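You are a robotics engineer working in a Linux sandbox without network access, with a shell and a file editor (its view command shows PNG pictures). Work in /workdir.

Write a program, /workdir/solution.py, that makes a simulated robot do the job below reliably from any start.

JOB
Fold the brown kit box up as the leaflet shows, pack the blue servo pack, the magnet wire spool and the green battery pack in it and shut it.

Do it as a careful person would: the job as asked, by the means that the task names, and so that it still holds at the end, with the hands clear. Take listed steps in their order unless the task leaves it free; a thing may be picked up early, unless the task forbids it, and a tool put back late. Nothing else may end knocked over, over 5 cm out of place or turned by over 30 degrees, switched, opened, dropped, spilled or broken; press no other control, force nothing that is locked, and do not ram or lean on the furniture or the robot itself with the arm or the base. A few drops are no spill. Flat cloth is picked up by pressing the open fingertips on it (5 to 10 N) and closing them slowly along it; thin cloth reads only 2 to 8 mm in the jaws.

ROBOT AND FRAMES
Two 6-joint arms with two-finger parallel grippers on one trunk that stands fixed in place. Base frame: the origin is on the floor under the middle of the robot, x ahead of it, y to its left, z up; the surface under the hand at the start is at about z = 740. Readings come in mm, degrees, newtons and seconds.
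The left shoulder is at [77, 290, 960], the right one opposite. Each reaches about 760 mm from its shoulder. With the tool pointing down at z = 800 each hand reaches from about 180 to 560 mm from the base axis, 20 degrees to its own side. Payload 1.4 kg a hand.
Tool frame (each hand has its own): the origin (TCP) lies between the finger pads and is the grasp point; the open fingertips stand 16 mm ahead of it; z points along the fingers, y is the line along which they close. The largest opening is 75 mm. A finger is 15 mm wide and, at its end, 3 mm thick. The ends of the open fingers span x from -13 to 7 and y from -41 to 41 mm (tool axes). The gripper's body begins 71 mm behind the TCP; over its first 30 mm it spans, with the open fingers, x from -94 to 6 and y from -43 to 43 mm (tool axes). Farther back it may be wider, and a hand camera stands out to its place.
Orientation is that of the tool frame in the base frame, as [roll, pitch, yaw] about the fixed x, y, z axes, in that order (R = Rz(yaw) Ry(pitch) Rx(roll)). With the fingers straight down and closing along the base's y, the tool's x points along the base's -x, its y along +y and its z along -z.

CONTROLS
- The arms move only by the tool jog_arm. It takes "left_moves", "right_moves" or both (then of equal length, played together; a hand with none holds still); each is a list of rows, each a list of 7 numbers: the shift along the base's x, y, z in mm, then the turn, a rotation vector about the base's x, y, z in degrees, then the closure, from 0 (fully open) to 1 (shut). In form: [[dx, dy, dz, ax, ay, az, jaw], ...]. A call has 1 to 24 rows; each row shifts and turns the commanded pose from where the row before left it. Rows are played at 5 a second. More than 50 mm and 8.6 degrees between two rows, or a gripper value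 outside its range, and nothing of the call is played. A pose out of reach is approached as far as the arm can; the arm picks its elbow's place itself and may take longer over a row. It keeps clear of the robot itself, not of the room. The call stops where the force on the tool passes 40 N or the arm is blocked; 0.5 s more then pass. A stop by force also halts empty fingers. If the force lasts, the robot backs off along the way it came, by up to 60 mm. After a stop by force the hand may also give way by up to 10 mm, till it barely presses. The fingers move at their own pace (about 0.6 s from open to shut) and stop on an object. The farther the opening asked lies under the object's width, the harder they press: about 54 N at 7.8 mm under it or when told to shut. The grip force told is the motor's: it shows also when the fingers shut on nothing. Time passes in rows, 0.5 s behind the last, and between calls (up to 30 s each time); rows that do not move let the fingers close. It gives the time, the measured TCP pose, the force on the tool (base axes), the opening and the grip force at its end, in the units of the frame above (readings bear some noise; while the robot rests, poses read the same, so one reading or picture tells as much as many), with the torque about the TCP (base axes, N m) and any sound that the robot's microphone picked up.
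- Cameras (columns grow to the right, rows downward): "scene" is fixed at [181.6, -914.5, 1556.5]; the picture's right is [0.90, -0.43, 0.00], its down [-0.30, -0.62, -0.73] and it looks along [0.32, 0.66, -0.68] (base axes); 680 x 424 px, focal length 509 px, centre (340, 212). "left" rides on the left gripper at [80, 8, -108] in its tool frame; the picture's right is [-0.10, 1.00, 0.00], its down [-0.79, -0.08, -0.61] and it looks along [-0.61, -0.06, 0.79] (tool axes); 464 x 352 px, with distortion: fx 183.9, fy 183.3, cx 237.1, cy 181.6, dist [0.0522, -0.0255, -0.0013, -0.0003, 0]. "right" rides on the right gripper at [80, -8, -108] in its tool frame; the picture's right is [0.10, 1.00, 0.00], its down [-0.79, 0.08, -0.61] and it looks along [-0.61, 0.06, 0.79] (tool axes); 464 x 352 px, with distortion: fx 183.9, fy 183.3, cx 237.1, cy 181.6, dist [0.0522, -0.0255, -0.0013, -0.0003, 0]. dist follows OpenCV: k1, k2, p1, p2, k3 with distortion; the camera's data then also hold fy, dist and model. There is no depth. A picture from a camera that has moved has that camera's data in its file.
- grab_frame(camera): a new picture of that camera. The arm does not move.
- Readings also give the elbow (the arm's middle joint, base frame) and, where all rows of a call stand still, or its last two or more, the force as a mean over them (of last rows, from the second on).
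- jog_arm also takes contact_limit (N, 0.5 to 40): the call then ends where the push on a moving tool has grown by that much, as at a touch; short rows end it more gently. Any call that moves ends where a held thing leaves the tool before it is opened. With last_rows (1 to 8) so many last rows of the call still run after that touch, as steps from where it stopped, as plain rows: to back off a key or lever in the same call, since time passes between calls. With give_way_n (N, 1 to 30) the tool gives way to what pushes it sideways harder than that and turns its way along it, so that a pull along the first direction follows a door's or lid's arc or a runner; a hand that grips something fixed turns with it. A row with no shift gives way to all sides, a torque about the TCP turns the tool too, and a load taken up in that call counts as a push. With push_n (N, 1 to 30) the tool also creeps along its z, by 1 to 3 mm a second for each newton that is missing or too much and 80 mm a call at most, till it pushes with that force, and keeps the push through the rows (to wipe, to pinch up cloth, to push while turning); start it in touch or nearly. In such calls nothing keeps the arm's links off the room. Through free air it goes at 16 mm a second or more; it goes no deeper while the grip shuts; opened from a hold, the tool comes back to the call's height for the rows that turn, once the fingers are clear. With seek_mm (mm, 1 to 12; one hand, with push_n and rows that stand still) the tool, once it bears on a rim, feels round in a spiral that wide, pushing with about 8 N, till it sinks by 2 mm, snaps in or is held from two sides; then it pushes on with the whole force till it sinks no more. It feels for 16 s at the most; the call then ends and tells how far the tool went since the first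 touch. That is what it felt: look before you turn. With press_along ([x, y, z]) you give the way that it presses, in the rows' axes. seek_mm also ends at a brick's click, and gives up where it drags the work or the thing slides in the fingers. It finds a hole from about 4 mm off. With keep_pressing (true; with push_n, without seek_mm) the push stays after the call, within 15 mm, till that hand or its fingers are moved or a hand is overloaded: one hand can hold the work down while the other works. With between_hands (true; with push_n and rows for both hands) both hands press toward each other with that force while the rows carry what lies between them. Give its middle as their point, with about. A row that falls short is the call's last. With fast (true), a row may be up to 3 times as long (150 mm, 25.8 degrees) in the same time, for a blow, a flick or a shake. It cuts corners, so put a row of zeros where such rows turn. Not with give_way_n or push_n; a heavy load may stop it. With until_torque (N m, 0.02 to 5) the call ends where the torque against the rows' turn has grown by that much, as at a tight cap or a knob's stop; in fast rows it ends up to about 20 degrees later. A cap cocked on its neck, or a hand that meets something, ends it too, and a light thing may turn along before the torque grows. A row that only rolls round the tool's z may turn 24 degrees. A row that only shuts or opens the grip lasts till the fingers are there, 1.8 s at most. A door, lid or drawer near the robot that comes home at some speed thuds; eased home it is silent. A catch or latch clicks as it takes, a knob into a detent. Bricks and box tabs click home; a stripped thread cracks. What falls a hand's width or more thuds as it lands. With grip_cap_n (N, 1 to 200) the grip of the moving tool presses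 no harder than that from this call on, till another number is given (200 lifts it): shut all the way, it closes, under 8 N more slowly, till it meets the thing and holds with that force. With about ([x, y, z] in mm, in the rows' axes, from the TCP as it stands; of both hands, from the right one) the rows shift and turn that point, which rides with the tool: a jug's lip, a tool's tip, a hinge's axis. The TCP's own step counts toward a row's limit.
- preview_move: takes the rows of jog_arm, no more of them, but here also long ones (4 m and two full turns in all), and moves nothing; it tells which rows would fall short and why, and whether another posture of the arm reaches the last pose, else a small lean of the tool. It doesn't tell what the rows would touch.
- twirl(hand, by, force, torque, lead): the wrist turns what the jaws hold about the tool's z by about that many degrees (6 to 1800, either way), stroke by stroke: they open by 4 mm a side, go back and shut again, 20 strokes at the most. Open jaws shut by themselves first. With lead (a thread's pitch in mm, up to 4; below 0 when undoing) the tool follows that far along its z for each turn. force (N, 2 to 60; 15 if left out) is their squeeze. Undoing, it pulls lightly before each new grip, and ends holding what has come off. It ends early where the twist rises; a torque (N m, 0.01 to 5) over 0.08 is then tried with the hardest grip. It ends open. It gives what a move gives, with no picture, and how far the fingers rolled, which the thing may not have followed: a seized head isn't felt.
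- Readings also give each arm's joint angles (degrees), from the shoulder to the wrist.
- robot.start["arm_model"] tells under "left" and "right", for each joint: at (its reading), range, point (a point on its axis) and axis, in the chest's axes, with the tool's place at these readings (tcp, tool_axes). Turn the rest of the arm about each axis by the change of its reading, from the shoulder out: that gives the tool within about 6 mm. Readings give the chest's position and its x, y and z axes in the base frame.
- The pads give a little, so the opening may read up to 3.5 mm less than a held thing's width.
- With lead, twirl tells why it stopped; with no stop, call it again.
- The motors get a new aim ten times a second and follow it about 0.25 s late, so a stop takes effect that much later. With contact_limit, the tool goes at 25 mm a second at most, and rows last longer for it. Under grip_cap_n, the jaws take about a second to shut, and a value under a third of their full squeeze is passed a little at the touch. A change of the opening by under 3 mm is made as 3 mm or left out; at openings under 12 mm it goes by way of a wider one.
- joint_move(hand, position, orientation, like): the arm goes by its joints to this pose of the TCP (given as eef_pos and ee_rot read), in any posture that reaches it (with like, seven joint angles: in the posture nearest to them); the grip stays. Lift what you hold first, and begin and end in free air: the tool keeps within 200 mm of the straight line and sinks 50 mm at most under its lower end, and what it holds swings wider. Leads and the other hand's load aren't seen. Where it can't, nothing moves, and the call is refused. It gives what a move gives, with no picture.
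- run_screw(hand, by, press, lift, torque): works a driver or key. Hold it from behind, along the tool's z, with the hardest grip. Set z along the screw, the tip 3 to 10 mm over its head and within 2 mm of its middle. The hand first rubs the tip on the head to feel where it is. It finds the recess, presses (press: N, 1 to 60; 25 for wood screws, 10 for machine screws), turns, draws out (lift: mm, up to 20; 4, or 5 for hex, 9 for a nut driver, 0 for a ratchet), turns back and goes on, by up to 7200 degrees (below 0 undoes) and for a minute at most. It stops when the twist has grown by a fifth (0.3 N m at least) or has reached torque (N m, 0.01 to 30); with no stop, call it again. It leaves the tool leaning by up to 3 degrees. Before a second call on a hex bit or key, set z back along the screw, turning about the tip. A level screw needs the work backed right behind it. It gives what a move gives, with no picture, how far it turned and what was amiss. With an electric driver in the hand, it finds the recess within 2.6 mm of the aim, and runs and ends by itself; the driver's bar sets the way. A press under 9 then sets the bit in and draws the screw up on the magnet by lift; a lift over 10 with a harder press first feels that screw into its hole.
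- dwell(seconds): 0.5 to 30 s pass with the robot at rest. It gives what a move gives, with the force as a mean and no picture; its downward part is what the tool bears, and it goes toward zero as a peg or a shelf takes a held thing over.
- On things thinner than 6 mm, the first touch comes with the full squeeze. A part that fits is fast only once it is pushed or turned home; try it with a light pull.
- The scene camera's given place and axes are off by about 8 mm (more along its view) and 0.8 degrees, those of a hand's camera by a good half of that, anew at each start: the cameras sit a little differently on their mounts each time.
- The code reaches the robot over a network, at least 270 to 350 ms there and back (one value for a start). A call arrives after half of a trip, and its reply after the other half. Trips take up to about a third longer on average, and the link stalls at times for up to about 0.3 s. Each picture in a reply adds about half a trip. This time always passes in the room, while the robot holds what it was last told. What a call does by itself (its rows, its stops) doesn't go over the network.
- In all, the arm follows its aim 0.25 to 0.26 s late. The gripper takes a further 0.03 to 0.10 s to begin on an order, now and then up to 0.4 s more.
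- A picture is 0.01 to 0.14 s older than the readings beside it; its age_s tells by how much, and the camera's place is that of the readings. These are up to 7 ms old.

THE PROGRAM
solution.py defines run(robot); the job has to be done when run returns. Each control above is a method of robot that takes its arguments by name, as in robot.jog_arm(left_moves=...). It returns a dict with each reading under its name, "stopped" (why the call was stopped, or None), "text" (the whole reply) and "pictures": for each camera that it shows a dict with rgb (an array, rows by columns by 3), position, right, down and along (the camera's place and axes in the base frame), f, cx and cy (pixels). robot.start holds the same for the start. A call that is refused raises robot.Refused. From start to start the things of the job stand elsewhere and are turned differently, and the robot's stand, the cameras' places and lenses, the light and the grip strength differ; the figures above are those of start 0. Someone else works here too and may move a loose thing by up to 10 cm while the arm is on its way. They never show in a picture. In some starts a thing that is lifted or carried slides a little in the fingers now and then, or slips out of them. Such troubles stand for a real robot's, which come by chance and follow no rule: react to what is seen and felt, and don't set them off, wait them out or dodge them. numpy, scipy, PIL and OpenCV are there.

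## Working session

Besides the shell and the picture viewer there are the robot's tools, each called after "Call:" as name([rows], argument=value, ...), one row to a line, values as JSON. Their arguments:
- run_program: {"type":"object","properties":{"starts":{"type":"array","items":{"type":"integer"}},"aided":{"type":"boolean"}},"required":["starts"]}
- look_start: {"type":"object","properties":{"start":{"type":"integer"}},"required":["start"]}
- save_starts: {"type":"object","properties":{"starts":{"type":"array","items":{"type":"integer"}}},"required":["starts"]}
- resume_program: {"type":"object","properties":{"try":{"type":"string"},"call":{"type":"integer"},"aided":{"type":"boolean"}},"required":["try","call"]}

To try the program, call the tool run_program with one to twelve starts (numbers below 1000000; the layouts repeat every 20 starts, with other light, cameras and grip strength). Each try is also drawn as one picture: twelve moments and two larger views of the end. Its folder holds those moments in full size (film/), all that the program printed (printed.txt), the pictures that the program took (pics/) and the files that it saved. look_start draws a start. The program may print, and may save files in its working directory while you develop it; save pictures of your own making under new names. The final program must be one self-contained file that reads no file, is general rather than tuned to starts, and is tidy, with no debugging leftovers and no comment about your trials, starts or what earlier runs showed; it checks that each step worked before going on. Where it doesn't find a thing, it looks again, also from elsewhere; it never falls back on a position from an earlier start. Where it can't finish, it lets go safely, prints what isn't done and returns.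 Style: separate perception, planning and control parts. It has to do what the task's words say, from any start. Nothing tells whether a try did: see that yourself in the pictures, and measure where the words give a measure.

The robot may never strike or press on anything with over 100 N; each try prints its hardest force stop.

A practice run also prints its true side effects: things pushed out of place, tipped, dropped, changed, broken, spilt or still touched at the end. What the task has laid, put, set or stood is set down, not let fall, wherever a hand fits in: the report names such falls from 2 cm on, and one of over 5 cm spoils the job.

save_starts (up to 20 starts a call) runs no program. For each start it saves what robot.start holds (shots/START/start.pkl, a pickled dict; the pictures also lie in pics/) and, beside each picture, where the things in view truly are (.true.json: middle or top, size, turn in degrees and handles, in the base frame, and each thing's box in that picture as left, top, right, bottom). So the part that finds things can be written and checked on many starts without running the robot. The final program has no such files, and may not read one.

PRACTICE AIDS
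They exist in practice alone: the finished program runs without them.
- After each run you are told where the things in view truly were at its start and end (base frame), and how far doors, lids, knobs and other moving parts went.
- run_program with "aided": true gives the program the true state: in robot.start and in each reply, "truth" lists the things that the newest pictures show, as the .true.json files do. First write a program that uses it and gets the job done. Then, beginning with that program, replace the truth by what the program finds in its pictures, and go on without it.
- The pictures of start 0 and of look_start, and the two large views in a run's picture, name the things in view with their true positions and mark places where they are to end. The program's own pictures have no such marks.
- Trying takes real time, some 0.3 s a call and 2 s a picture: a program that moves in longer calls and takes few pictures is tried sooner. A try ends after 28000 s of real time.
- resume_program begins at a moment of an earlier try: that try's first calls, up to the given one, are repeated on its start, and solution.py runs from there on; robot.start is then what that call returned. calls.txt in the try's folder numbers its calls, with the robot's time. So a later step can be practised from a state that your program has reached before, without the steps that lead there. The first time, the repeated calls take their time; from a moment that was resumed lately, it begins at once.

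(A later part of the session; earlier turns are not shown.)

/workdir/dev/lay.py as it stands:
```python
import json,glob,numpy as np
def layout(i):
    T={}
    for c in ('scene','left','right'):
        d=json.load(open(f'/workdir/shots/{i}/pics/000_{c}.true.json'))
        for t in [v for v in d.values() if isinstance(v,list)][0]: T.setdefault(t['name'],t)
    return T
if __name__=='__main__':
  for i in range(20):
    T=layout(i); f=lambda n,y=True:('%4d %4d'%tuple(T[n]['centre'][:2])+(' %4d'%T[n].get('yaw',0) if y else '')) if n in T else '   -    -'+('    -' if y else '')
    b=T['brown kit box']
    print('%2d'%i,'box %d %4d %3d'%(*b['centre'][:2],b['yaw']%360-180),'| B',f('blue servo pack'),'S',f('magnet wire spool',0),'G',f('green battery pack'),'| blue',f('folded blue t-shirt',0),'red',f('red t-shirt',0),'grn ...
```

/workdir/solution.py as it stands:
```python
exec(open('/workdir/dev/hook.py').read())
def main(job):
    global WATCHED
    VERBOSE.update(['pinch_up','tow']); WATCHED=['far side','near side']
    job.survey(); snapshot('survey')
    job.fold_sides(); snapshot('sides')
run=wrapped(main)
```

```bash
cd /workdir; sed -n 1,200p runs/060_start10/out.txt | grep -E " see |station|PINCH|TOW" | cut -c1-110 | sed -n 16,36p; echo; grep -v " see " runs/060_start9/out.txt | cut -c1-130 | head -40
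```

```text
52/132  see l m1.00/53 (429,18,17) z+3 T(442,19,16) ns 31/29(3)
54/135  see l m0.99/55 (432,20,17) z+2 T(442,19,16) 
54/135 PINCH_UP near side l 0 -40 15 room 23 30 0
58/147  see l m0.98/59 (432,19,17) z+1 T(442,19,16) ns 57/58(2)
60/150  see l m0.98/59 (432,18,17) z+1 T(442,19,16) 
60/150 PINCH_UP near side l 0 -43 15 room 23 58 1
66/166  see l m0.99/61 (432,19,17) z+1 T(443,20,16) ns 76/76(2)
68/169  see l m0.97/55 (432,19,17) z+1 T(443,20,16) 
68/169 PINCH_UP near side l 0 -43 15 room 23 76 1
74/185  see l m0.99/62 (438,18,17) z+1 T(448,19,16) ns 80/81(2)
74/185 station (438,18,17) -> (368,18,10) 4>16 4s
76/193  see l m0.98/60 (436,18,16) z+0 T(448,19,16) 
76/193 TOW  l ['near side', (80.0), 0] -0 0 room 24
79/202  see l m0.99/62 (375,20,10) z+2 T(388,22,9) ns 81/81(2)
81/206  see l m0.79/66 (378,24,10) z-0 T(388,22,9) 
81/206 PINCH_UP far side l 180 44 7 room 17 0 0
85/217  see l m0.78/65 (381,21,10) z+1 T(388,19,9) fs 24/19(5)
87/222  see l m0.88/86 (378,20,9) z+3 T(388,19,9) fs 19/19(2)
89/226  see l m0.71/54 (380,21,10) z-0 T(388,19,9) 
89/226 PINCH_UP far side l 180 45 7 room 17 20 0
93/238  see l m0.74/58 (376,17,10) z+1 T(384,14,9) fs 36/34(3)

22/47 survey True (499,120,-14) T(501,121,-14) [('gree', '(649,-110,-48)'), ('blue', '(670,127,-99)'), ('magn', '(666,44,61)')] [a
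22/47 == snapshot survey
25/60 PINCH_UP flap r 0 -35 28 room 21 0 0
26/65     r g[ -35. -253.    3.] e[-5.  1. -4.] F[-2. -5. 24.] w48/44 
27/69     r g[ -35. -253.    3.] e[-7.  4. -8.] F[-2. -4. 18.] w34/34 
28/72     r g[ -35. -253.   72.] e[ 1. -1.  3.] F[ 2.  2. -1.] w58/58 
33/81 PINCH_UP flap r 0 -20 28 room 21 4 0
34/85     r g[ -20. -253.    3.] e[-6.  0. -4.] F[-3. -7. 24.] w51/44 
35/89     r g[ -20. -253.    3.] e[-9. -5. -6.] F[-2. -5. 18.] w37/34 
36/92     r g[ -20. -253.   72.] e[3. 4. 3.] F[ 2.  3. -1.] w58/57 
41/100 PINCH_UP flap r 0 -19 27 room 21 22 0
42/104     r g[ -19. -234.    3.] e[-5. -1. -4.] F[-2. -4. 24.] w63/60 
43/107     r g[ -19. -234.    3.] e[-7. -0. -7.] F[-1. -4. 17.] w29/31 
44/111     r g[ -19. -234.   72.] e[-0. -1.  1.] F[ 1.  3. -1.] w65/65 
45/111 station (501,116,-14) -> (404,86,18) -41>16 2s
47/116 TOW  r ['flap', (54.0), 0] 0 -0 room 24
48/120     r g[   0. -263.   15.] e[ 2.  1. -1.] F[-4. -2.  0.] w19/0 
50/128     r g[   0. -274.   72.] e[ 3.  4. -0.] F[ 4.  0. -1.] w52/51 
54/136 PINCH_UP far side l 180 38 10 room 18 0 0
55/140     l g[74. 38.  3.] e[-2. -0. -0.] F[ 5. -2. 18.] w56/54 
56/144     l g[74. 38.  3.] e[-1.  1. -2.] F[ 3. -0. 17.] w45/44 fs=47
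57/148     l g[74. 38. 72.] e[ 3. -0.  1.] F[-7.  5. -0.] w67/67 fs=19
62/155 PINCH_UP far side l 180 34 8 room 17 20 0
63/160     l g[64. 34.  3.] e[-4. -3. -1.] F[ 5. -3. 18.] w62/60 fs=20
64/163     l g[64. 34.  3.] e[ 0. -3. -2.] F[ 4. -2. 15.] w43/41 fs=67
65/167     l g[64. 34. 72.] e[0. 1. 0.] F[-7.  4.  1.] w68/68 fs=33
68/170 PINCH_UP far side l 180 37 9 room 18 36 0
69/174     l g[59. 37.  3.] e[-2. -0. -1.] F[ 3. -1. 18.] w61/59 fs=34
70/178     l g[59. 37.  3.] e[-6.  1. -5.] F[ 1. -2. 20.] w23/23 fs=121
71/181     l g[59. 37. 72.] e[-0. -1.  1.] F[-5.  4.  0.] w61/62 fs=60
74/184 PINCH_UP far side l 180 36 9 room 18 61 1
75/188     l g[43. 36.  3.] e[-5. -2. -1.] F[ 5. -0. 17.] w59/59 fs=62
76/190     l g[43. 36.  3.] e[-7. -1. -2.] F[-3.  2. 21.] w53/53 fs=68
77/195     l g[43. 36.  3.] e[-0. -1. -1.] F[ 2. -0. 20.] w20/20 fs=137
78/198     l g[43. 36. 72.] e[0. 0. 2.] F[-5.  3. -1.] w57/57 fs=75
81/201 PINCH_UP far side l 180 37 9 room 18 75 1
82/206     l g[34. 37.  3.] e[-5. -2. -0.] F[ 4.  0. 18.] w59/56 fs=75
83/208     l g[34. 37.  3.] e[-8. -1. -1.] F[-1.  2. 21.] w50/50 fs=83
85/214     l g[34. 37.  3.] e[ 1. -1. -1.] F[ 2.  1. 21.] w23/24 fs=138
86/218     l g[34. 37. 72.] e[-6.  1. -8.] F[-2.  2. -2.] w66/66 fs=80
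```

```bash
cd /workdir; ls old/src8; grep -n "^def " old/src8/hook.py; sed -n '/^def t_ears/,$p' old/src8/hook.py
```

```text
a_geom.py
b_kin.py
c_box.py
d1_sight.py
d2_fit.py
e_plan.py
f_ctrl.py
g_job.py
hook.py
22:def DEV(*a):
25:def wrapped(f):
35:def true_frame(rig,cam='scene'):
40:def desc(*st):
44:def ang(n): return SPY.T[n]['now'] if n in SPY.T else 0.
45:def WATCH(): return '['+','.join('%.0f'%ang(n) if n in SPY.seen else '?' for n in WATCHED)+']'
46:def boot(robot):
50:def LOOK(arm,*keys):
52:def t_crease(rig,c,blocks=(),enough=72,n=6):
62:def t_ears(rig,ears,hand,hold,blocks):
68:def why(st,frame,poses,blocks=(),avoid=None):
77:def t_roll(rig):
83:def t_all_ears(rig):
90:def t_pack(rig):
110:def t_lid1(rig):
135:def t_lid2(rig,hold=0):
def t_ears(rig,ears,hand,hold,blocks):
    H=Hands(rig); f=true_frame(rig,None); sts=[e.plan(f,hand) for e in ears]; h=hold.plan(f,sts,blocks); print('ears',desc(*sts,h))
    holder=H.press_down(h.hand,hold.poses(*h.values)[1]); arm=rig[hand]
    for e,st in zip(ears,sts):
        k=KEY[e.panel]; rig.travel(arm,e.pose(*st.values,max(ang(k),0),88,30).raised(HOVER-5)); LOOK(arm,k,k[0]+'s'); H.fold_ear(e,st,ang(k[0]+'s') or 82,ang(k))
    rig.rest(arm); H.withdraw(holder); rig.rest(holder); true_frame(rig)
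def why(st,frame,poses,blocks=(),avoid=None):
    for pose in poses(*st.values):
        hand=st.hand; tcp=pose.place-pose.axes@pose.point
        q,room=solve_joints(hand,frame.to_base(tcp),frame.axes@pose.axes); aim=q+deflection(hand,q,frame.to_base(pose.place),frame.axes@pose.push)
        balls=ball_centres(hand,np.stack([aim,q])); fingers=tcp+apply(pose.axes,finger_outline(pose.gap))
        print('   q',q.round(0),'reach %.0f aimj %.0f'%(room+10,joint_room(aim)),'shelf',room_to_shelf(balls).round(0),'lead %.0f'%norm(tcp_pose(hand,aim)[0]-frame.to_base(tcp)),
          'fing %.0f balls %.0f'%(room_to_blocks(fingers,0,blocks),room_to_blocks(frame.from_base(balls[1][BEHIND_FINGERS]),BALLS[BEHIND_FINGERS,4],blocks)),
          '' if avoid is None else np.array([min(room_between(o,other).min() for o in balls) for other in avoid]).round(0))
BOXWALLS=[(82,95,-80,80,48),(-95,-82,-80,80,48),(25,95,-88,-70,56),(-95,-25,-88,-70,56)]
def t_roll(rig):
    H=Hands(rig); f=true_frame(rig,None); st=Roll().plan(f); hold=Hold(vec(0,-30,0),(25,12),20); h=hold.plan(f,[st],BOXWALLS); print('roll',desc(st,h))
    holder=H.press_down(h.hand,hold.poses(*h.values)[1]); arm=rig[st.hand]
    rig.travel(arm,Roll().poses(*st.values)[0]); LOOK(arm,'fw','wt','iw','ffe','nfe','fs','ns'); H.roll_over(st,ang('fw'))
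    rig.rest(arm); H.withdraw(holder); rig.rest(holder); true_frame(rig); DEV('rolled')

def t_all_ears(rig):
    t_ears(rig,EARS[:2],'left',Hold(vec(0,-165,0),(35,30),12),WALLS+[(-95,-75,-256,-128,42),(75,95,-256,-128,42),(-75,75,-270,-258,42)])
    t_ears(rig,EARS[2:],'right',Hold(vec(0,130,0),(40,25),12),[(-97,97,60,85,55)])
EARBLOCKS=[(-92,-25,62,85,53),(25,92,62,85,53),(82,92,-75,75,48),(-92,-82,-75,75,48)]


INBOX=[(82,115,-75,75,50),(-115,-82,-75,75,50),(-115,115,66,100,53),(25,115,-100,-70,49),(-115,-25,-100,-70,49),(-82,82,-130,-95,75),(-82,82,-165,-125,125),(-82,82,-195,-150,175)]
def t_pack(rig):
    for part in PARTS:
      for attempt in range(4):
        f=true_frame(rig); t=SPY.T[part.name]; c=vec(*t['centre'][:2],0); yaw=t['yaw']
        st=part.plan_taking(c,yaw,()); arm=rig[st.hand]; facing,lean,cross,spin=st.values
        lay=part.plan_laying(f,st.hand,lean,INBOX); print(part.name,desc(st,lay))
        box=arm.frame; arm.frame=Frame(BASE.origin-CORR[st.hand],0.); pose=part.taking(c,yaw,*st.values)
        rig.travel(arm,pose.raised(HOVER)); rig.robot.grab_frame(camera=arm.hand)
        arm.go(pose.raised(38)); rig.play(settle=True); rig.robot.grab_frame(camera=arm.hand)
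        arm.go(pose,step=10).wait(1); rig.play(); DEV('down',arm,'[')
        arm.jaws(0).shift(-Z*(pose.gap-part.span(facing))/2*abs(sin(cross)),rows=4).wait(2); rig.play(grip_cap_n=40); DEV('grip',arm,'[')
        if facing%180 or lay.room<6:
            way=(SHOULDER[arm.hand]-c)*vec(1,1,0); way*=1-480/norm(way); p=part.grip(c+way,yaw+facing+spin,lean,np.array(0.),0.)
            arm.shift(12*Z).go(p.raised(14)).go(p,step=6).wait(1); arm.jaws(pose.gap).wait(3).shift(70*Z); rig.play(); DEV('staged',arm,'['); rig.rest(arm); continue
        arm.shift(70*Z); rig.play(); arm.frame=box; p=part.laying(lean,*lay.values); gap=p.gap; p.gap=0.
        rig.travel(arm,p.raised(HOVER)); rig.robot.grab_frame(camera=arm.hand)
        arm.go(p.raised(20)).go(p,step=6).move(force=-2*Z).wait(1); rig.play(); DEV('laid',arm,'[')
        arm.move(force=ZERO).jaws(gap).wait(3).shift(70*Z); rig.play(); rig.robot.grab_frame(camera=arm.hand); rig.rest(arm)
        at=f.from_base(vec(*SPY.T[part.name]['centre'])); print(at)
        if norm(at)<80: break
def t_lid1(rig):
    H=Hands(rig); f=true_frame(rig,None); lid=Lid(); L,R=rig['left'],rig['right']
    st=lid.plan(f,lambda v:[lid.lifting(v,0),lid.lifting(v,52),lid.pushing(v,20,15),lid.pushing(v,108)]); v=st.values
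    hold=Hold(vec(0,10,0),(35,25),10); h=hold.plan(f,[st],INBOX[:5]); print(desc(st,h)); H.press_down(h.hand,hold.poses(*h.values)[1])
    rig.travel(R,lid.lifting(v,0,36).raised(HOVER)); LOOK(R,'bw','lid','flap','fwing','nwing','fbe','nbe')
    R.go(lid.lifting(v,0,36),step=15).jaws(0).wait(5); rig.play(grip_cap_n=15); DEV('grip',R,WATCH())
    for a in range(4,56,4):
        R.go(lid.lifting(v,a),rows=1)
        if a%16==4: rig.play(); DEV(a,R,WATCH())
    if OPEN_FLAP:
        q=lid.lifting(v,52); R.move(lid.corner(52)+16*lid.normal(-22)+v[1]*X,turn(X,22)@tool_axes(v[0])).wait(3); rig.play(); DEV('opened',R,WATCH()); R.move(lid.corner(46)+16*Z+v[1]*X,tool_axes(v[0]))
    for a in range(46,19,-6): R.go(lid.lifting(v,a),force=ZERO,rows=1) if not OPEN_FLAP else R.move(lid.corner(a)+16*Z+v[1]*X,force=ZERO,rows=1)
    if 0: R.go(lid.lifting(v,a),force=ZERO,rows=1)
    R.jaws(60).wait(3).shift(45*lid.normal(10)); rig.play(grip_cap_n=200); DEV('let go',R,WATCH())
    a=14; p=lid.pushing(v,a,12)
    R.go(p,place=None) if 0 else R.move(p.place-75*p.axes[:,2],p.axes,gap=75,point=p.point).go(p); rig.play(); DEV('behind',R,WATCH()); rig.robot.grab_frame(camera='right')
    for k,a in enumerate(np.linspace(a,108,19)):
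        R.go(lid.pushing(v,a),rows=1)
        if k%5==4: rig.play(); DEV(a,R,WATCH())
    R.wait(2); rig.play(); DEV(a,R,WATCH()); rig.robot.grab_frame(camera='right')
    for a in np.arange(a,50,-7): R.go(lid.pushing(v,a),force=ZERO,rows=1)
    R.go(lid.pushing(v,52,15)).shift(70*Z); rig.play(); DEV('released',R,WATCH()); rig.rest(R); H.withdraw(L); true_frame(rig)
    g=lambda *a: front_grip(0,np.array(0.),np.array(0.),*a)
    rig.travel(L,g(40).raised(HOVER)); L.go(g(40),step=15); rig.play(); L.jaws(0).wait(4); rig.play(grip_cap_n=20)
    L.shift(vec(-20,-45,0),step=10).wait(2).jaws(30).wait(2).shift(50*Z); rig.play(); rig.rest(L); true_frame(rig); DEV('dragged',L)
def t_lid2(rig,hold=0):
    H=Hands(rig); f=true_frame(rig,None); lid=Lid(); L,R=rig['left'],rig['right']
    st=lid.plan(f,lambda v:[lid.pushing(v,20,15),lid.pushing(v,110),lid.tucking(v,159,100,33,0,-3*Y),lid.pressing(v,180)]); print(desc(st)); v=st.values
    a=max(ang('bw')+ang('lid'),14); p=lid.pushing(v,a,12)
    rig.travel(R,Pose(p.place-80*p.axes[:,2],p.axes,p.point,p.gap)); LOOK(R,'bw','lid','flap','fwing','nwing'); R.go(p)
    for a0 in (90,132):
        for a in np.linspace(a,a0,int((a0-a)/5)+2)[1:]: R.go(lid.pushing(v,a),rows=1)
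        rig.play(); DEV(a,R,WATCH())
    r=ang('flap')
    for a,fl,b,lift,fy,fz in ((134,r,29,0,0,-1),(140,r+12,30,5,0,-1.5),(146,(r+105)/2,31,5,-1,-1.5),(152,88,32,4,-2,-1.5),(156,98,33,2,-3,-1),(159,102,33,0,-3,-1),(162,104,28,-2,-2.5,-2),(166,102,20,-3,-2,-2)):
        R.go(lid.tucking(v,a,fl,b,lift,vec(0,fy,fz)),rows=3).wait(1); rig.play(); DEV(a,'%.0f'%fl,R,WATCH())
        if a in(134,146,159): rig.robot.grab_frame(camera='right')
    R.go(lid.pressing(v,170),rows=4); rig.play(); DEV('170',R,WATCH())
    R.go(lid.pressing(v,180,-3*Z),rows=4).wait(2); rig.play(); DEV('180',R,WATCH())
    R.move(force=-8*Z+1*Y).wait(3); rig.play(); DEV('pressed',R,WATCH()); rig.robot.grab_frame(camera='right')
    for _ in range(hold): rig.robot.dwell(seconds=30)
    R.move(force=ZERO).shift(12*Z); rig.play(); DEV('off',R,WATCH()); R.shift(30*Z); rig.play(); DEV('off',R,WATCH()); rig.robot.grab_frame(camera='right')
    R.shift(70*Z); rig.rest(R); true_frame(rig); DEV('end',WATCH()); rig.robot.dwell(seconds=20); true_frame(rig); DEV('end',WATCH())
OPEN_FLAP=False
```

```bash
cd /workdir; cat src/d4_table.py src/d1_sight.py; cat dev/dry.py
```

```text
# =====================================================================================================
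# Perception: the parts, and what else stands on the table
# =====================================================================================================

CELL = 4.0
CELLS = np.stack(np.meshgrid(np.arange(80, 860, CELL), np.arange(-600, 600, CELL), [TABLE_Z]), -1)[:, :, 0]
CLUTTER_HEIGHT = 65.0
PART_FOUND = 0.55


def find_part(picture, eye, part):
    """The frame of the part's likeliest place in a picture, and how well it fits there (1 at best)."""
    way, low, high = part.hue
    colour = (ramp(picture.hue @ way, low, high) * ramp(np.abs(picture.hue @ vec(way[1], -way[0])), 0.45, 0.3)).astype(np.float32)
    height, (places, normals) = part.size[2], part.outline()

    def merit(values):
        def at(image, points):
            return sample(image, picture.project(eye, points))

        spin, centre = turn(Z, values[:, 2])[:, None], (values * vec(1, 1, 0) + TABLE_Z * Z)[:, None]
        foot, out = centre + apply(spin, places), apply(spin, normals)
        faces = ((eye.place - foot) * out).sum(-1) > 0
        rim = foot - part.bevel * out + scaled(Z, np.where(faces, 1, height - part.bevel))
        seen = at(picture.clear, rim)
        if part.round:
            top = foot + height * Z
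            band = (at(colour, foot - 2 * out + 7 * Z) - at(colour, foot + 3 * out)) * faces
            hub = np.tanh((at(picture.light, top - 12 * out) - at(picture.light, centre + height * Z)) / 0.7)
            fit = 0.7 * band + 0.45 * hub + 0.2 * (at(picture.table, top - 3 * out) - at(colour, top - 3 * out))
        else:
            fit = sum(at(colour, rim - margin * out) - at(colour, rim + margin * out) for margin in (2, 5)) / 2
        return (fit * seen).sum(-1) / np.maximum(seen.sum(-1), 0.7 * len(places))

    coloured = sample(colour, picture.project(eye, CELLS + height / 2 * Z)) > 0.5
    _, _, stats, centres = cv2.connectedComponentsWithStats(coloured.astype(np.uint8))
    blobs = [CELLS[0, 0] + CELL * vec(*centre, 0) for centre, area in zip(centres, stats[:, 4] * CELL ** 2) if 100 < area < 9000]
    finds = [search(merit, (x - 28, y - 28, -100), (x + 28, y + 28, 100), 320, 6) for x, y, _ in blobs]
    (x, y, yaw), fit = max(finds, key=lambda find: find[1], default=(ZERO, 0.0))
    return Frame(vec(x, y, TABLE_Z), yaw), fit


def patch(points, margin=0):
    """The cells that the hull of some points covers."""
    mask = np.zeros(CELLS.shape[:2], np.uint8)
    corners = np.round((points - CELLS[0, 0])[:, :2] / CELL).astype(np.int32)
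    cv2.fillConvexPoly(mask, cv2.convexHull(corners), 1)
    return cv2.dilate(mask, disc(margin)) > 0


def disc(radius):
    return cv2.getStructuringElement(cv2.MORPH_ELLIPSE, (2 * round(radius / CELL) + 1,) * 2)


class Slab:
    """Something that stands on some cells of the table, up to a height."""

    def __init__(self, cells, top):
        outside, inside = (cv2.distanceTransform(mask.astype(np.uint8), cv2.DIST_L2, 5) for mask in (~cells, cells))
        self.distance, self.top = np.minimum(CELL * (outside - inside + cells - 0.5), 999).astype(np.float32), TABLE_Z + top

    def room(self, points):
        beside = sample(self.distance - 99, (points - CELLS[0, 0])[..., :2] / CELL) + 99
        above = points[..., 2] - self.top
        return np.hypot(np.maximum(beside, 0), np.maximum(above, 0)) + np.minimum(np.maximum(beside, above), 0)


def box_slabs(frame, angles, panels=ALL_PANELS):
    """The standing panels, in layers."""
    points = Shape(angles).rim_points()
    slabs = []
    for low, high in zip((12, 60, 90, 120, 150), (60, 90, 120, 150, 300)):
        layers = [points[(RIMS.panel == number) & (points[:, 2] > low)] for number in panels]
        layers = [layer for layer in layers if len(layer)]
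        if layers:
            top = min(np.vstack(layers)[:, 2].max(), high)
            slabs.append(Slab(np.any([patch(frame.to_base(layer), 4) for layer in layers], 0), top))
    return slabs


def find_clutter(views, frame, parts):
    """All cells but those of the free stretch of table round the blank.  views are pictures with their eyes."""
    blank = Shape(np.zeros(len(PANELS))).rim_points()
    blank = np.any([patch(frame.to_base(blank[RIMS.panel == number]), 8) for number in ALL_PANELS], 0)
    free = [blank] + [patch(place.origin[None], 56) for place in parts]
    for picture, eye in views:
        steep = norm(CELLS - eye.place) < 2.6 * (eye.place[2] - TABLE_Z)
        free.append(steep & (sample(picture.table * picture.clear, picture.project(eye, CELLS)) > 0.6))
    free = cv2.morphologyEx(np.any(free, 0).astype(np.uint8), cv2.MORPH_CLOSE, disc(4))
    labels = cv2.connectedComponents(cv2.morphologyEx(free, cv2.MORPH_OPEN, disc(20)))[1]
    return Slab(labels != np.bincount(labels[blank]).argmax(), CLUTTER_HEIGHT)


# =====================================================================================================
# Perception: pictures and their colours
# =====================================================================================================

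def chroma(rgb):
    """Warmth and greenness of colours, whatever their brightness."""
    r, g, b = np.moveaxis(np.log(rgb + 6.0), -1, 0)
    return np.stack([r - b, g - (r + b) / 2], -1)


def sample(image, pixels):
    """An image's values at a stack of pixel places; 0 outside of it."""
    flat = np.clip(pixels, -9, 9999).reshape(-1, 2).astype(np.float32)
    padded = np.vstack([flat, np.zeros((-len(flat) % 512, 2), np.float32)]).reshape(-1, 512, 2)
    values = cv2.remap(image, padded, None, cv2.INTER_LINEAR) if len(flat) else np.zeros((0, 0) + image.shape[2:])
    return values.reshape(-1, *image.shape[2:])[:len(flat)].reshape(pixels.shape[:-1] + image.shape[2:])


@dataclass
class Eye:
    """A camera's place and its axes (right, down, along)."""
    place: np.ndarray
    axes: np.ndarray

    def to_base(self, frame):
        return Eye(frame.to_base(self.place), frame.axes @ self.axes)

    def from_base(self, frame):
        return Eye(frame.from_base(self.place), frame.axes.T @ self.axes)

    def on(self, position, axes):
        """This eye of the tool frame, with the tool at a pose."""
        return Eye(position + axes @ self.place, axes @ self.axes)

    def carrier(self, mount):
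        """The pose of the tool on which this eye has that mount."""
        axes = self.axes @ mount.axes.T
        return self.place - axes @ mount.place, axes

    def moved(self, twist, pivot=ZERO):
        """Shifted and turned about a pivot by a stack of six-vectors."""
        spin = turn(twist[..., 3:])
        return Eye(pivot + twist[..., :3] + apply(spin, self.place - pivot), spin @ self.axes)

    def twist_to(self, other):
        spin = other.axes @ self.axes.T
        return np.r_[other.place - spin @ self.place, turn_of(spin)]


class Picture:
    """A picture with its lens.  After tint, card and table tell how far a pixel looks like either, and clear
    that no gripper is in the way."""

    def __init__(self, data):
        self.rgb = cv2.GaussianBlur(np.asarray(data["rgb"], np.float32), (0, 0), 0.7)
        self.light = np.log(self.rgb.mean(-1) + 6)
        self.chroma = chroma(self.rgb)
        self.focal, self.centre = vec(data["f"], data.get("fy", data["f"])), vec(data["cx"], data["cy"])
        self.distortion = vec(*data.get("dist", [0] * 5))
        axes = Rotation.from_matrix(vec(data["right"], data["down"], data["along"]).T).as_matrix()
        self.eye = Eye(vec(*data["position"]), axes)
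        self.hue = self.card = self.table = self.clear = None

    def project(self, eye, points):
        """Pixel places of points; what lies behind the camera comes out far outside of the picture."""
        local = (points - eye.place[..., None, :]) @ eye.axes
        x, y = np.moveaxis(local[..., :2] / np.maximum(local[..., 2:], 1), -1, 0)
        square = np.minimum(x * x + y * y, 3)
        k1, k2, p1, p2, k3 = self.distortion
        scale = 1 + square * (k1 + square * (k2 + square * k3)) + 2 * p1 * y + 2 * p2 * x
        return np.stack([x * scale + p2 * square, y * scale + p1 * square], -1) * self.focal + self.centre

    def tint(self, palette):
        way = palette.card - palette.table
        self.hue = off = self.chroma - palette.table
        warmth = off @ way / (way @ way)
        astray = np.abs(off @ vec(-way[1], way[0])) / (way @ way)
        dark = self.light < palette.light - 0.55
        self.card = (ramp(warmth, 0.15, 0.85) * ramp(astray - 0.1 * warmth, 0.3, 0.18) * ramp(warmth, 2.6, 2.1)).astype(np.float32)
        self.table = (ramp(np.abs(warmth), 0.85, 0.15) * ramp(astray, 0.3, 0.18) * ~dark).astype(np.float32)
        hand = cv2.morphologyEx((dark & (np.abs(warmth - 0.15) < 0.75) & (astray < 0.3)).astype(np.uint8), cv2.MORPH_OPEN, np.ones((9, 9)))
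        self.clear = 1 - cv2.dilate(hand, np.ones((7, 7))).astype(np.float32)
        return self


@dataclass
class Palette:
    """How one camera shows the table and the card, and how bright the card is."""
    table: np.ndarray
    card: np.ndarray
    light: float

    @classmethod
    def learn(cls, pictures):
        """From the work place: the table is the brightest thing there, and the card the commonest warm one."""
        spots = np.stack(np.meshgrid(np.arange(240, 620, 6.0), np.arange(-260, 260, 6.0), [TABLE_Z]), -1).reshape(-1, 3)
        colours = np.vstack([sample(picture.rgb, picture.project(picture.eye, spots)) for picture in pictures])
        colours = colours[colours.min(-1) > 0]
        light, hue = np.log(colours.mean(-1) + 6), chroma(colours)
        table = np.median(hue[colours[:, 2] >= np.percentile(colours[:, 2], 75)], 0)
        off = hue - table
        warm = (off[:, 0] > 0.3) & (off[:, 0] < 1.2) & (np.abs(off[:, 1]) < 0.2) & (light > np.percentile(light, 90) - 1)
        if warm.sum() < 50:
            raise Failed("no card is in view")
        return cls(table, np.median(hue[warm], 0), np.median(light[warm]))
"""dry run of solution.py on an ideal fake robot with a crude renderer: catches exceptions, and shows the plans"""
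import sys,pickle,os,numpy as np
sys.path.insert(0,'/workdir/dev')
from lay import layout
G={}; exec(open('/workdir/solution.py').read(),G); globals().update({k:v for k,v in G.items() if k[0]!='_'})
class Fake:
    class Refused(Exception): pass
    def __init__(s,i):
        s.start=pickle.load(open(f'/workdir/shots/{i}/start.pkl','rb')); s.r={k:v for k,v in s.start.items() if k not in('arm_model','pictures')}; s.r['stopped']=None; s.r['time_s']=0
    def jog_arm(s,left_moves=None,right_moves=None,**kw):
        for h,m in (('left',left_moves),('right',right_moves)):
            for row in m or []:
                assert np.isfinite(row).all() and norm(row[:3])<=50 and norm(row[3:6])<=8.6 and 0<=row[6]<=1
                p,a=read_pose(s.r,h); s.r[h+'_eef_pos']=list(p+row[:3]); s.r[h+'_ee_rot']=list(Rotation.from_matrix(turn(row[3:6])@a).as_euler('xyz',degrees=True)); s.r[h+'_gripper_width']=max(75*(1-row[6]),WIDTH[0])
        s.r['time_s']+=.2*len(left_moves or right_moves)+.9
        return dict(s.r)
    def joint_move(s,hand,position,orientation): s.r[hand+'_eef_pos']=position; s.r[hand+'_ee_rot']=orientation; return dict(s.r)
    def grab_frame(s,camera): s.r['time_s']+=.6; return dict(pictures={camera:s.start['pictures'][camera]})
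    def dwell(s,seconds): return dict(s.r)
WIDTH=[0]
def fake_survey(w,scene,pictures):
    T=layout(I); b=T['brown kit box']; w.frame=Frame(vec(*b['centre'][:2],740),wrap(b['yaw']+180))
    w.places={p:Frame(vec(*T[p.name]['centre'][:2],740),T[p.name].get('yaw',0)) for p in PARTS}
    rx,ry=RED[I]; x,y=CELLS[...,0],CELLS[...,1]
    w.clutter=[Slab((x<rx-155)|(np.hypot(x-rx,y-ry)<100)|(np.hypot(x-rx-258,y-ry-13)<105)|((y<ry-657)&(x>rx-62)),CLUTTER_HEIGHT)]
    for h in HANDS: w.latest[h]=pictures[h][0].tint(Palette.learn(pictures[h]))
    return True
def fake_see(w,hand):
    for k in np.flatnonzero(w.doubts>KNOWN): w.angles[k]+=FIX.get(PANEL_NAMES[k],0)*(w.angles[k]>20)
    w.doubts=np.minimum(w.doubts,2); w.drift=2; return w.frame
FIX={'far side':3,'near side':3,'far wing':3,'near wing':3,'wall top':10}
RED={0:(295,352),1:(295,301),2:(345,402),3:(295,352),4:(295,301),5:(345,352),6:(345,301),7:(295,301),8:(295,402),9:(395,401),10:(395,302),11:(345,402),12:(295,402),13:(395,402),14:(295,452),15:(345,352),16:(345,452),17:(345,402),18:(295,251),19:(345,452)}
Watch.survey=fake_survey; Watch.see_box=fake_see; Watch.see_parts=lambda w,h:dict(w.places)
os.makedirs('/tmp/dry',exist_ok=True); so=sys.stdout
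for I in eval(sys.argv[1]) if sys.argv[1:] else [15]:
    os.makedirs('/tmp/dry/%d'%I,exist_ok=True); os.chdir('/tmp/dry/%d'%I); G['run'](Fake(I)); sys.stdout=so
    L=open('out.txt').read().splitlines(); print(I,' | '.join(l.split(' ',1)[1] for l in L if any(k in l for k in('station','ABORT','end ')) or (' room ' in l and float(l.split(' room ')[1].split()[0])<8))+'  t='+L[-1].split()[0])
    if any('CRASH' in l for l in L): print('\n'.join(L[-14:]))
```

```bash
cd /workdir; cat src/d2_fit.py
```

```text
# =====================================================================================================
# Perception: the box in a picture
# =====================================================================================================

KNOWN = 4.0    # a fold that is known to within this many degrees helps to place the box
ALL_PANELS = list(range(len(PANELS)))


class Edges:
    """The rim points of a shape that a camera sees.  Those with no card behind them make the outline."""

    def __init__(self, picture, eye, shape, panels):
        keep = np.isin(RIMS.panel, panels) & ((RIMS.crease == 0) | (np.abs(shape.angles[RIMS.crease]) > 25))
        panel, flat, crease, slot, end = RIMS.panel[keep], RIMS.place[keep], RIMS.crease[keep] > 0, RIMS.slot[keep], RIMS.slot_end[keep]
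        axes, middle = shape.axes[panel], shape.place(panel, flat)
        outward, along = apply(axes, RIMS.normal[keep]), apply(axes, RIMS.along[keep])
        across = np.cross(along, middle - eye.place)
        across *= (np.sign((across * outward).sum(-1)) / norm(across))[:, None]
        slant = (across * axes[..., 2]).sum(-1)
        face = np.sign(slant)[:, None] * CARD / 2 * Z
        behind = shape.first_hit(eye.place, shape.place(panel, flat + face) + 4 * across, panel)
        outline = (behind > 1000) & ~slot & ~end
        hidden = shape.first_hit(eye.place, middle, panel) < np.where(crease, -5, -1)
        flat = flat + face * outline[:, None]
        points = shape.place(panel, flat)
        pixels = picture.project(eye, points)
        run, aside = (picture.project(eye, points + way) - pixels for way in (along, across))
        normal = run[:, ::-1] * vec(1, -1) / np.maximum(norm(run), 1e-6)[:, None]
        scale = (aside * normal).sum(-1)
        band = 1.2 + CARD / 2 * np.abs(scale) * np.where(slot, 1, np.abs(slant) * ~crease)
        weight = np.minimum(norm(run), 1) * np.select([end, outline | slot, crease], [2.5, 1, 0.3], 0.7)
        keep = ~hidden & (outline | crease | slot | end | (behind > 6))
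        self.panel, self.flat, self.points, self.across, self.pixels, self.normal, self.band, self.weight, self.outline, self.slot, self.end = (
            values[keep] for values in (panel, flat, points, across, pixels, normal * np.sign(scale)[:, None], band, weight, outline, slot, end))

    def profiles(self, picture, offsets):
        """How well the picture shows each edge at these offsets (-1 to 1), and whether that place can be seen."""
        def at(image, beside):
            return sample(image, self.pixels[:, None] + self.normal[:, None] * (offsets + beside)[..., None])

        band, outline, slot, end = (values[:, None] for values in (self.band, self.outline, self.slot, self.end))
        border = np.maximum(at(picture.card, -1.5) - at(picture.card, 1.5),
                            (at(picture.table, 1.5) - at(picture.table, -1.5)) * at(picture.card, -2 * band))
        before, on, after = (at(picture.light, way * band) for way in (-1, 0, 1))
        on_card = np.minimum(at(picture.card, -band - 1), at(picture.card, band + 1))
        line = np.tanh((np.abs(before - on) + np.abs(after - on)) / 0.3) * on_card
        gap = np.maximum(1 - at(picture.card, 0), np.tanh(np.abs(on - (before + after) / 2) / 0.2)) * on_card
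        fit = np.select([end, outline, slot], [border, border - 0.5 * at(picture.table, -3), gap],
                        line - 0.5 * (at(picture.table, -band - 2) + at(picture.table, band + 2)))
        return fit, at(picture.clear, 0)

    def evidence(self, picture):
        fit, seen = self.profiles(picture, vec(-1, 0, 1))
        return ((fit.max(1) - 0.3) * seen[:, 1]) @ self.weight


def pose_play(eye, slide, spin, shift, tilt, pivot=None):
    """The twists of a camera that a slid box and a camera that is off its given pose can make, one per column."""
    lever = -(eye.place if pivot is None else pivot)
    return np.column_stack([np.r_[slide * X, ZERO], np.r_[slide * Y, ZERO], np.r_[ZERO, spin * Z]]
                           + [np.r_[shift * axis, ZERO] for axis in (X, Y, Z)]
                           + [np.r_[np.cross(np.radians(tilt) * axis, lever), tilt * axis] for axis in (X, Y, Z)])


@dataclass
class Sighting:
    """The camera's pose in the box frame and the folds, how far they are in doubt, and how much of the outline
    was found where it belongs."""
    eye: Eye
    play: np.ndarray
    angles: np.ndarray
    doubts: np.ndarray
    support: float = 0.0
    match: float = 0.0

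    @property
    def good(self):
        return self.match > 0.6 and self.support > 12

    def doubt_at(self, point):
        """How far a point that is fixed to the camera may be off on the table."""
        return norm((self.play[:3].T + np.cross(np.radians(self.play[3:].T), point))[:, :2].ravel())


class BoxFit:
    """Fits an expected sighting to a picture.  The unknowns count in units of their doubt: first the columns
    of the camera's play, then the folds."""

    def __init__(self, picture, expected):
        self.picture, self.expected = picture, expected
        self.free = np.flatnonzero(expected.doubts > 0.2)
        self.twists = expected.play.shape[1]
        self.loose = [k for k in self.free if expected.doubts[k] > KNOWN]
        self.steady = sorted(set(ALL_PANELS) - {k for number in self.loose for k in carried_by(number)})
        self.start = np.zeros(self.twists + len(self.free))

    def eye(self, values):
        return self.expected.eye.moved(values[..., :self.twists] @ self.expected.play.T)

    def shape(self, values):
        angles = self.expected.angles.copy()
        angles[self.free] += self.expected.doubts[self.free] * values[self.twists:]
        return Shape(angles)

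    def edges(self, values, panels=ALL_PANELS):
        return Edges(self.picture, self.eye(values), self.shape(values), panels)

    def slopes(self, values, edges):
        """How far each edge moves in the picture for a unit of each unknown."""
        moved = [self.picture.project(self.eye(step), self.shape(step).place(edges.panel, edges.flat))
                 for step in values + 0.02 * np.eye(len(values))]
        return ((moved - edges.pixels) * edges.normal).sum(-1).T / 0.02

    def align(self, values, panels, count):
        """The likeliest camera pose for the outline, found by sampling ever more narrowly."""
        picture, edges = self.picture, self.edges(values, panels)
        points, across, weight = (column[edges.outline][::2] for column in (edges.points, edges.across, edges.weight))
        side = (picture.card - 0.5 * picture.table - 0.5 * (1 - picture.card)) * picture.clear
        random = np.random.default_rng(0)
        draws = np.vstack([values[:self.twists], 1.3 * random.normal(size=(count, self.twists))])
        for spread, margin in ((0.5, 14), (0.3, 10), (0.18, 7), (0.1, 5), (0.06, 4), (0.035, 3), (0, 2.5)):
            eyes = self.eye(draws)
            inside, outside = (sample(side, picture.project(eyes, points + way * margin * across)) for way in (-1, 1))
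            merit = (np.minimum(inside, 0.3) - np.maximum(outside, -0.3) + np.maximum(inside, 0) * np.maximum(-outside, 0)) @ weight
            best = draws[np.argsort(0.3 * (draws ** 2).sum(-1) - merit)[:count // 40]]
            draws = best[random.integers(len(best), size=count // 2) // 2] + spread * random.normal(size=(count // 2, self.twists))
            draws = np.vstack([best, draws])
        return np.r_[best[0], values[self.twists:]]

    def find_folds(self, values):
        """Search each loose fold through its range, from the floor outward."""
        values = values.copy()
        for number in self.loose:
            later = {k for other in self.loose if other > number for k in carried_by(other)}
            panels = [k for k in carried_by(number) if k not in later]
            index = self.twists + list(self.free).index(number)
            steps = np.arange(-2.6, 2.6, 2 / self.expected.doubts[number])
            merits = [self.edges(np.where(np.arange(len(values)) == index, step, values), panels).evidence(self.picture) for step in steps]
            values[index] = steps[np.argmax(merits - 0.5 * steps ** 2)]
        return values

    def polish(self, values, panels, reaches):
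        """Draw the edges onto the nearest ones in the picture."""
        for reach in reaches:
            edges = self.edges(values, panels)
            offsets = np.arange(-reach, reach + 0.1, 0.5)
            fit, seen = edges.profiles(self.picture, offsets)
            peak = (np.maximum(fit, 0) * seen * np.exp(-0.5 * (offsets / reach) ** 2)) ** 6
            peak *= np.abs(offsets - offsets[peak.argmax(1), None]) <= 2
            offset = peak @ offsets / (peak.sum(1) + 1e-12)
            found = (fit * seen).max(1) > 0.35
            slopes, change = self.slopes(values, edges), 0 * values
            for _ in range(4):
                weight = 0.3 * edges.weight * found / (1 + ((slopes @ change - offset) / (reach / 2.5)) ** 2)
                change = np.linalg.solve(slopes.T @ (weight[:, None] * slopes) + np.eye(len(values)), slopes.T @ (weight * offset) - values)
            values = values + change
        return values

    def sighting(self, values, foreseen=False):
        """What is known at these values; if foreseen, what would be known with all edges found."""
        edges = self.edges(values)
        fit, seen = edges.profiles(self.picture, vec(-1.5, -0.75, 0, 0.75, 1.5))
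        due = edges.weight * (seen.min(1) > 0.9)
        found = due * (foreseen | (fit.max(1) > 0.35))
        slopes = self.slopes(values, edges)
        spread = np.linalg.inv(slopes.T @ (0.1 * found[:, None] * slopes) + np.eye(len(values)))
        doubts = self.expected.doubts.copy()
        doubts[self.free] *= np.sqrt(np.diag(spread)[self.twists:])
        play = self.expected.play @ np.linalg.cholesky(spread[:self.twists, :self.twists])
        support = found @ edges.outline
        return Sighting(self.eye(values), play, self.shape(values).angles, doubts, support, support / max(due @ edges.outline, 1))

    def solve(self, count=600):
        """Try several ways to begin, and keep the fit that explains the picture best."""
        starts = [self.polish(self.align(self.start, self.steady, count), self.steady, (5, 3))]
        if self.loose:
            guess = self.find_folds(self.start)
            starts += [self.align(self.start, ALL_PANELS, count), self.align(guess, ALL_PANELS, count), self.polish(guess, ALL_PANELS, (7, 5))]
        fits = [self.polish(self.find_folds(values), ALL_PANELS, (5, 4, 3, 2.5)) for values in starts]
        return self.sighting(max(fits, key=lambda values: self.edges(values).evidence(self.picture) - 0.5 * values @ values))
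```

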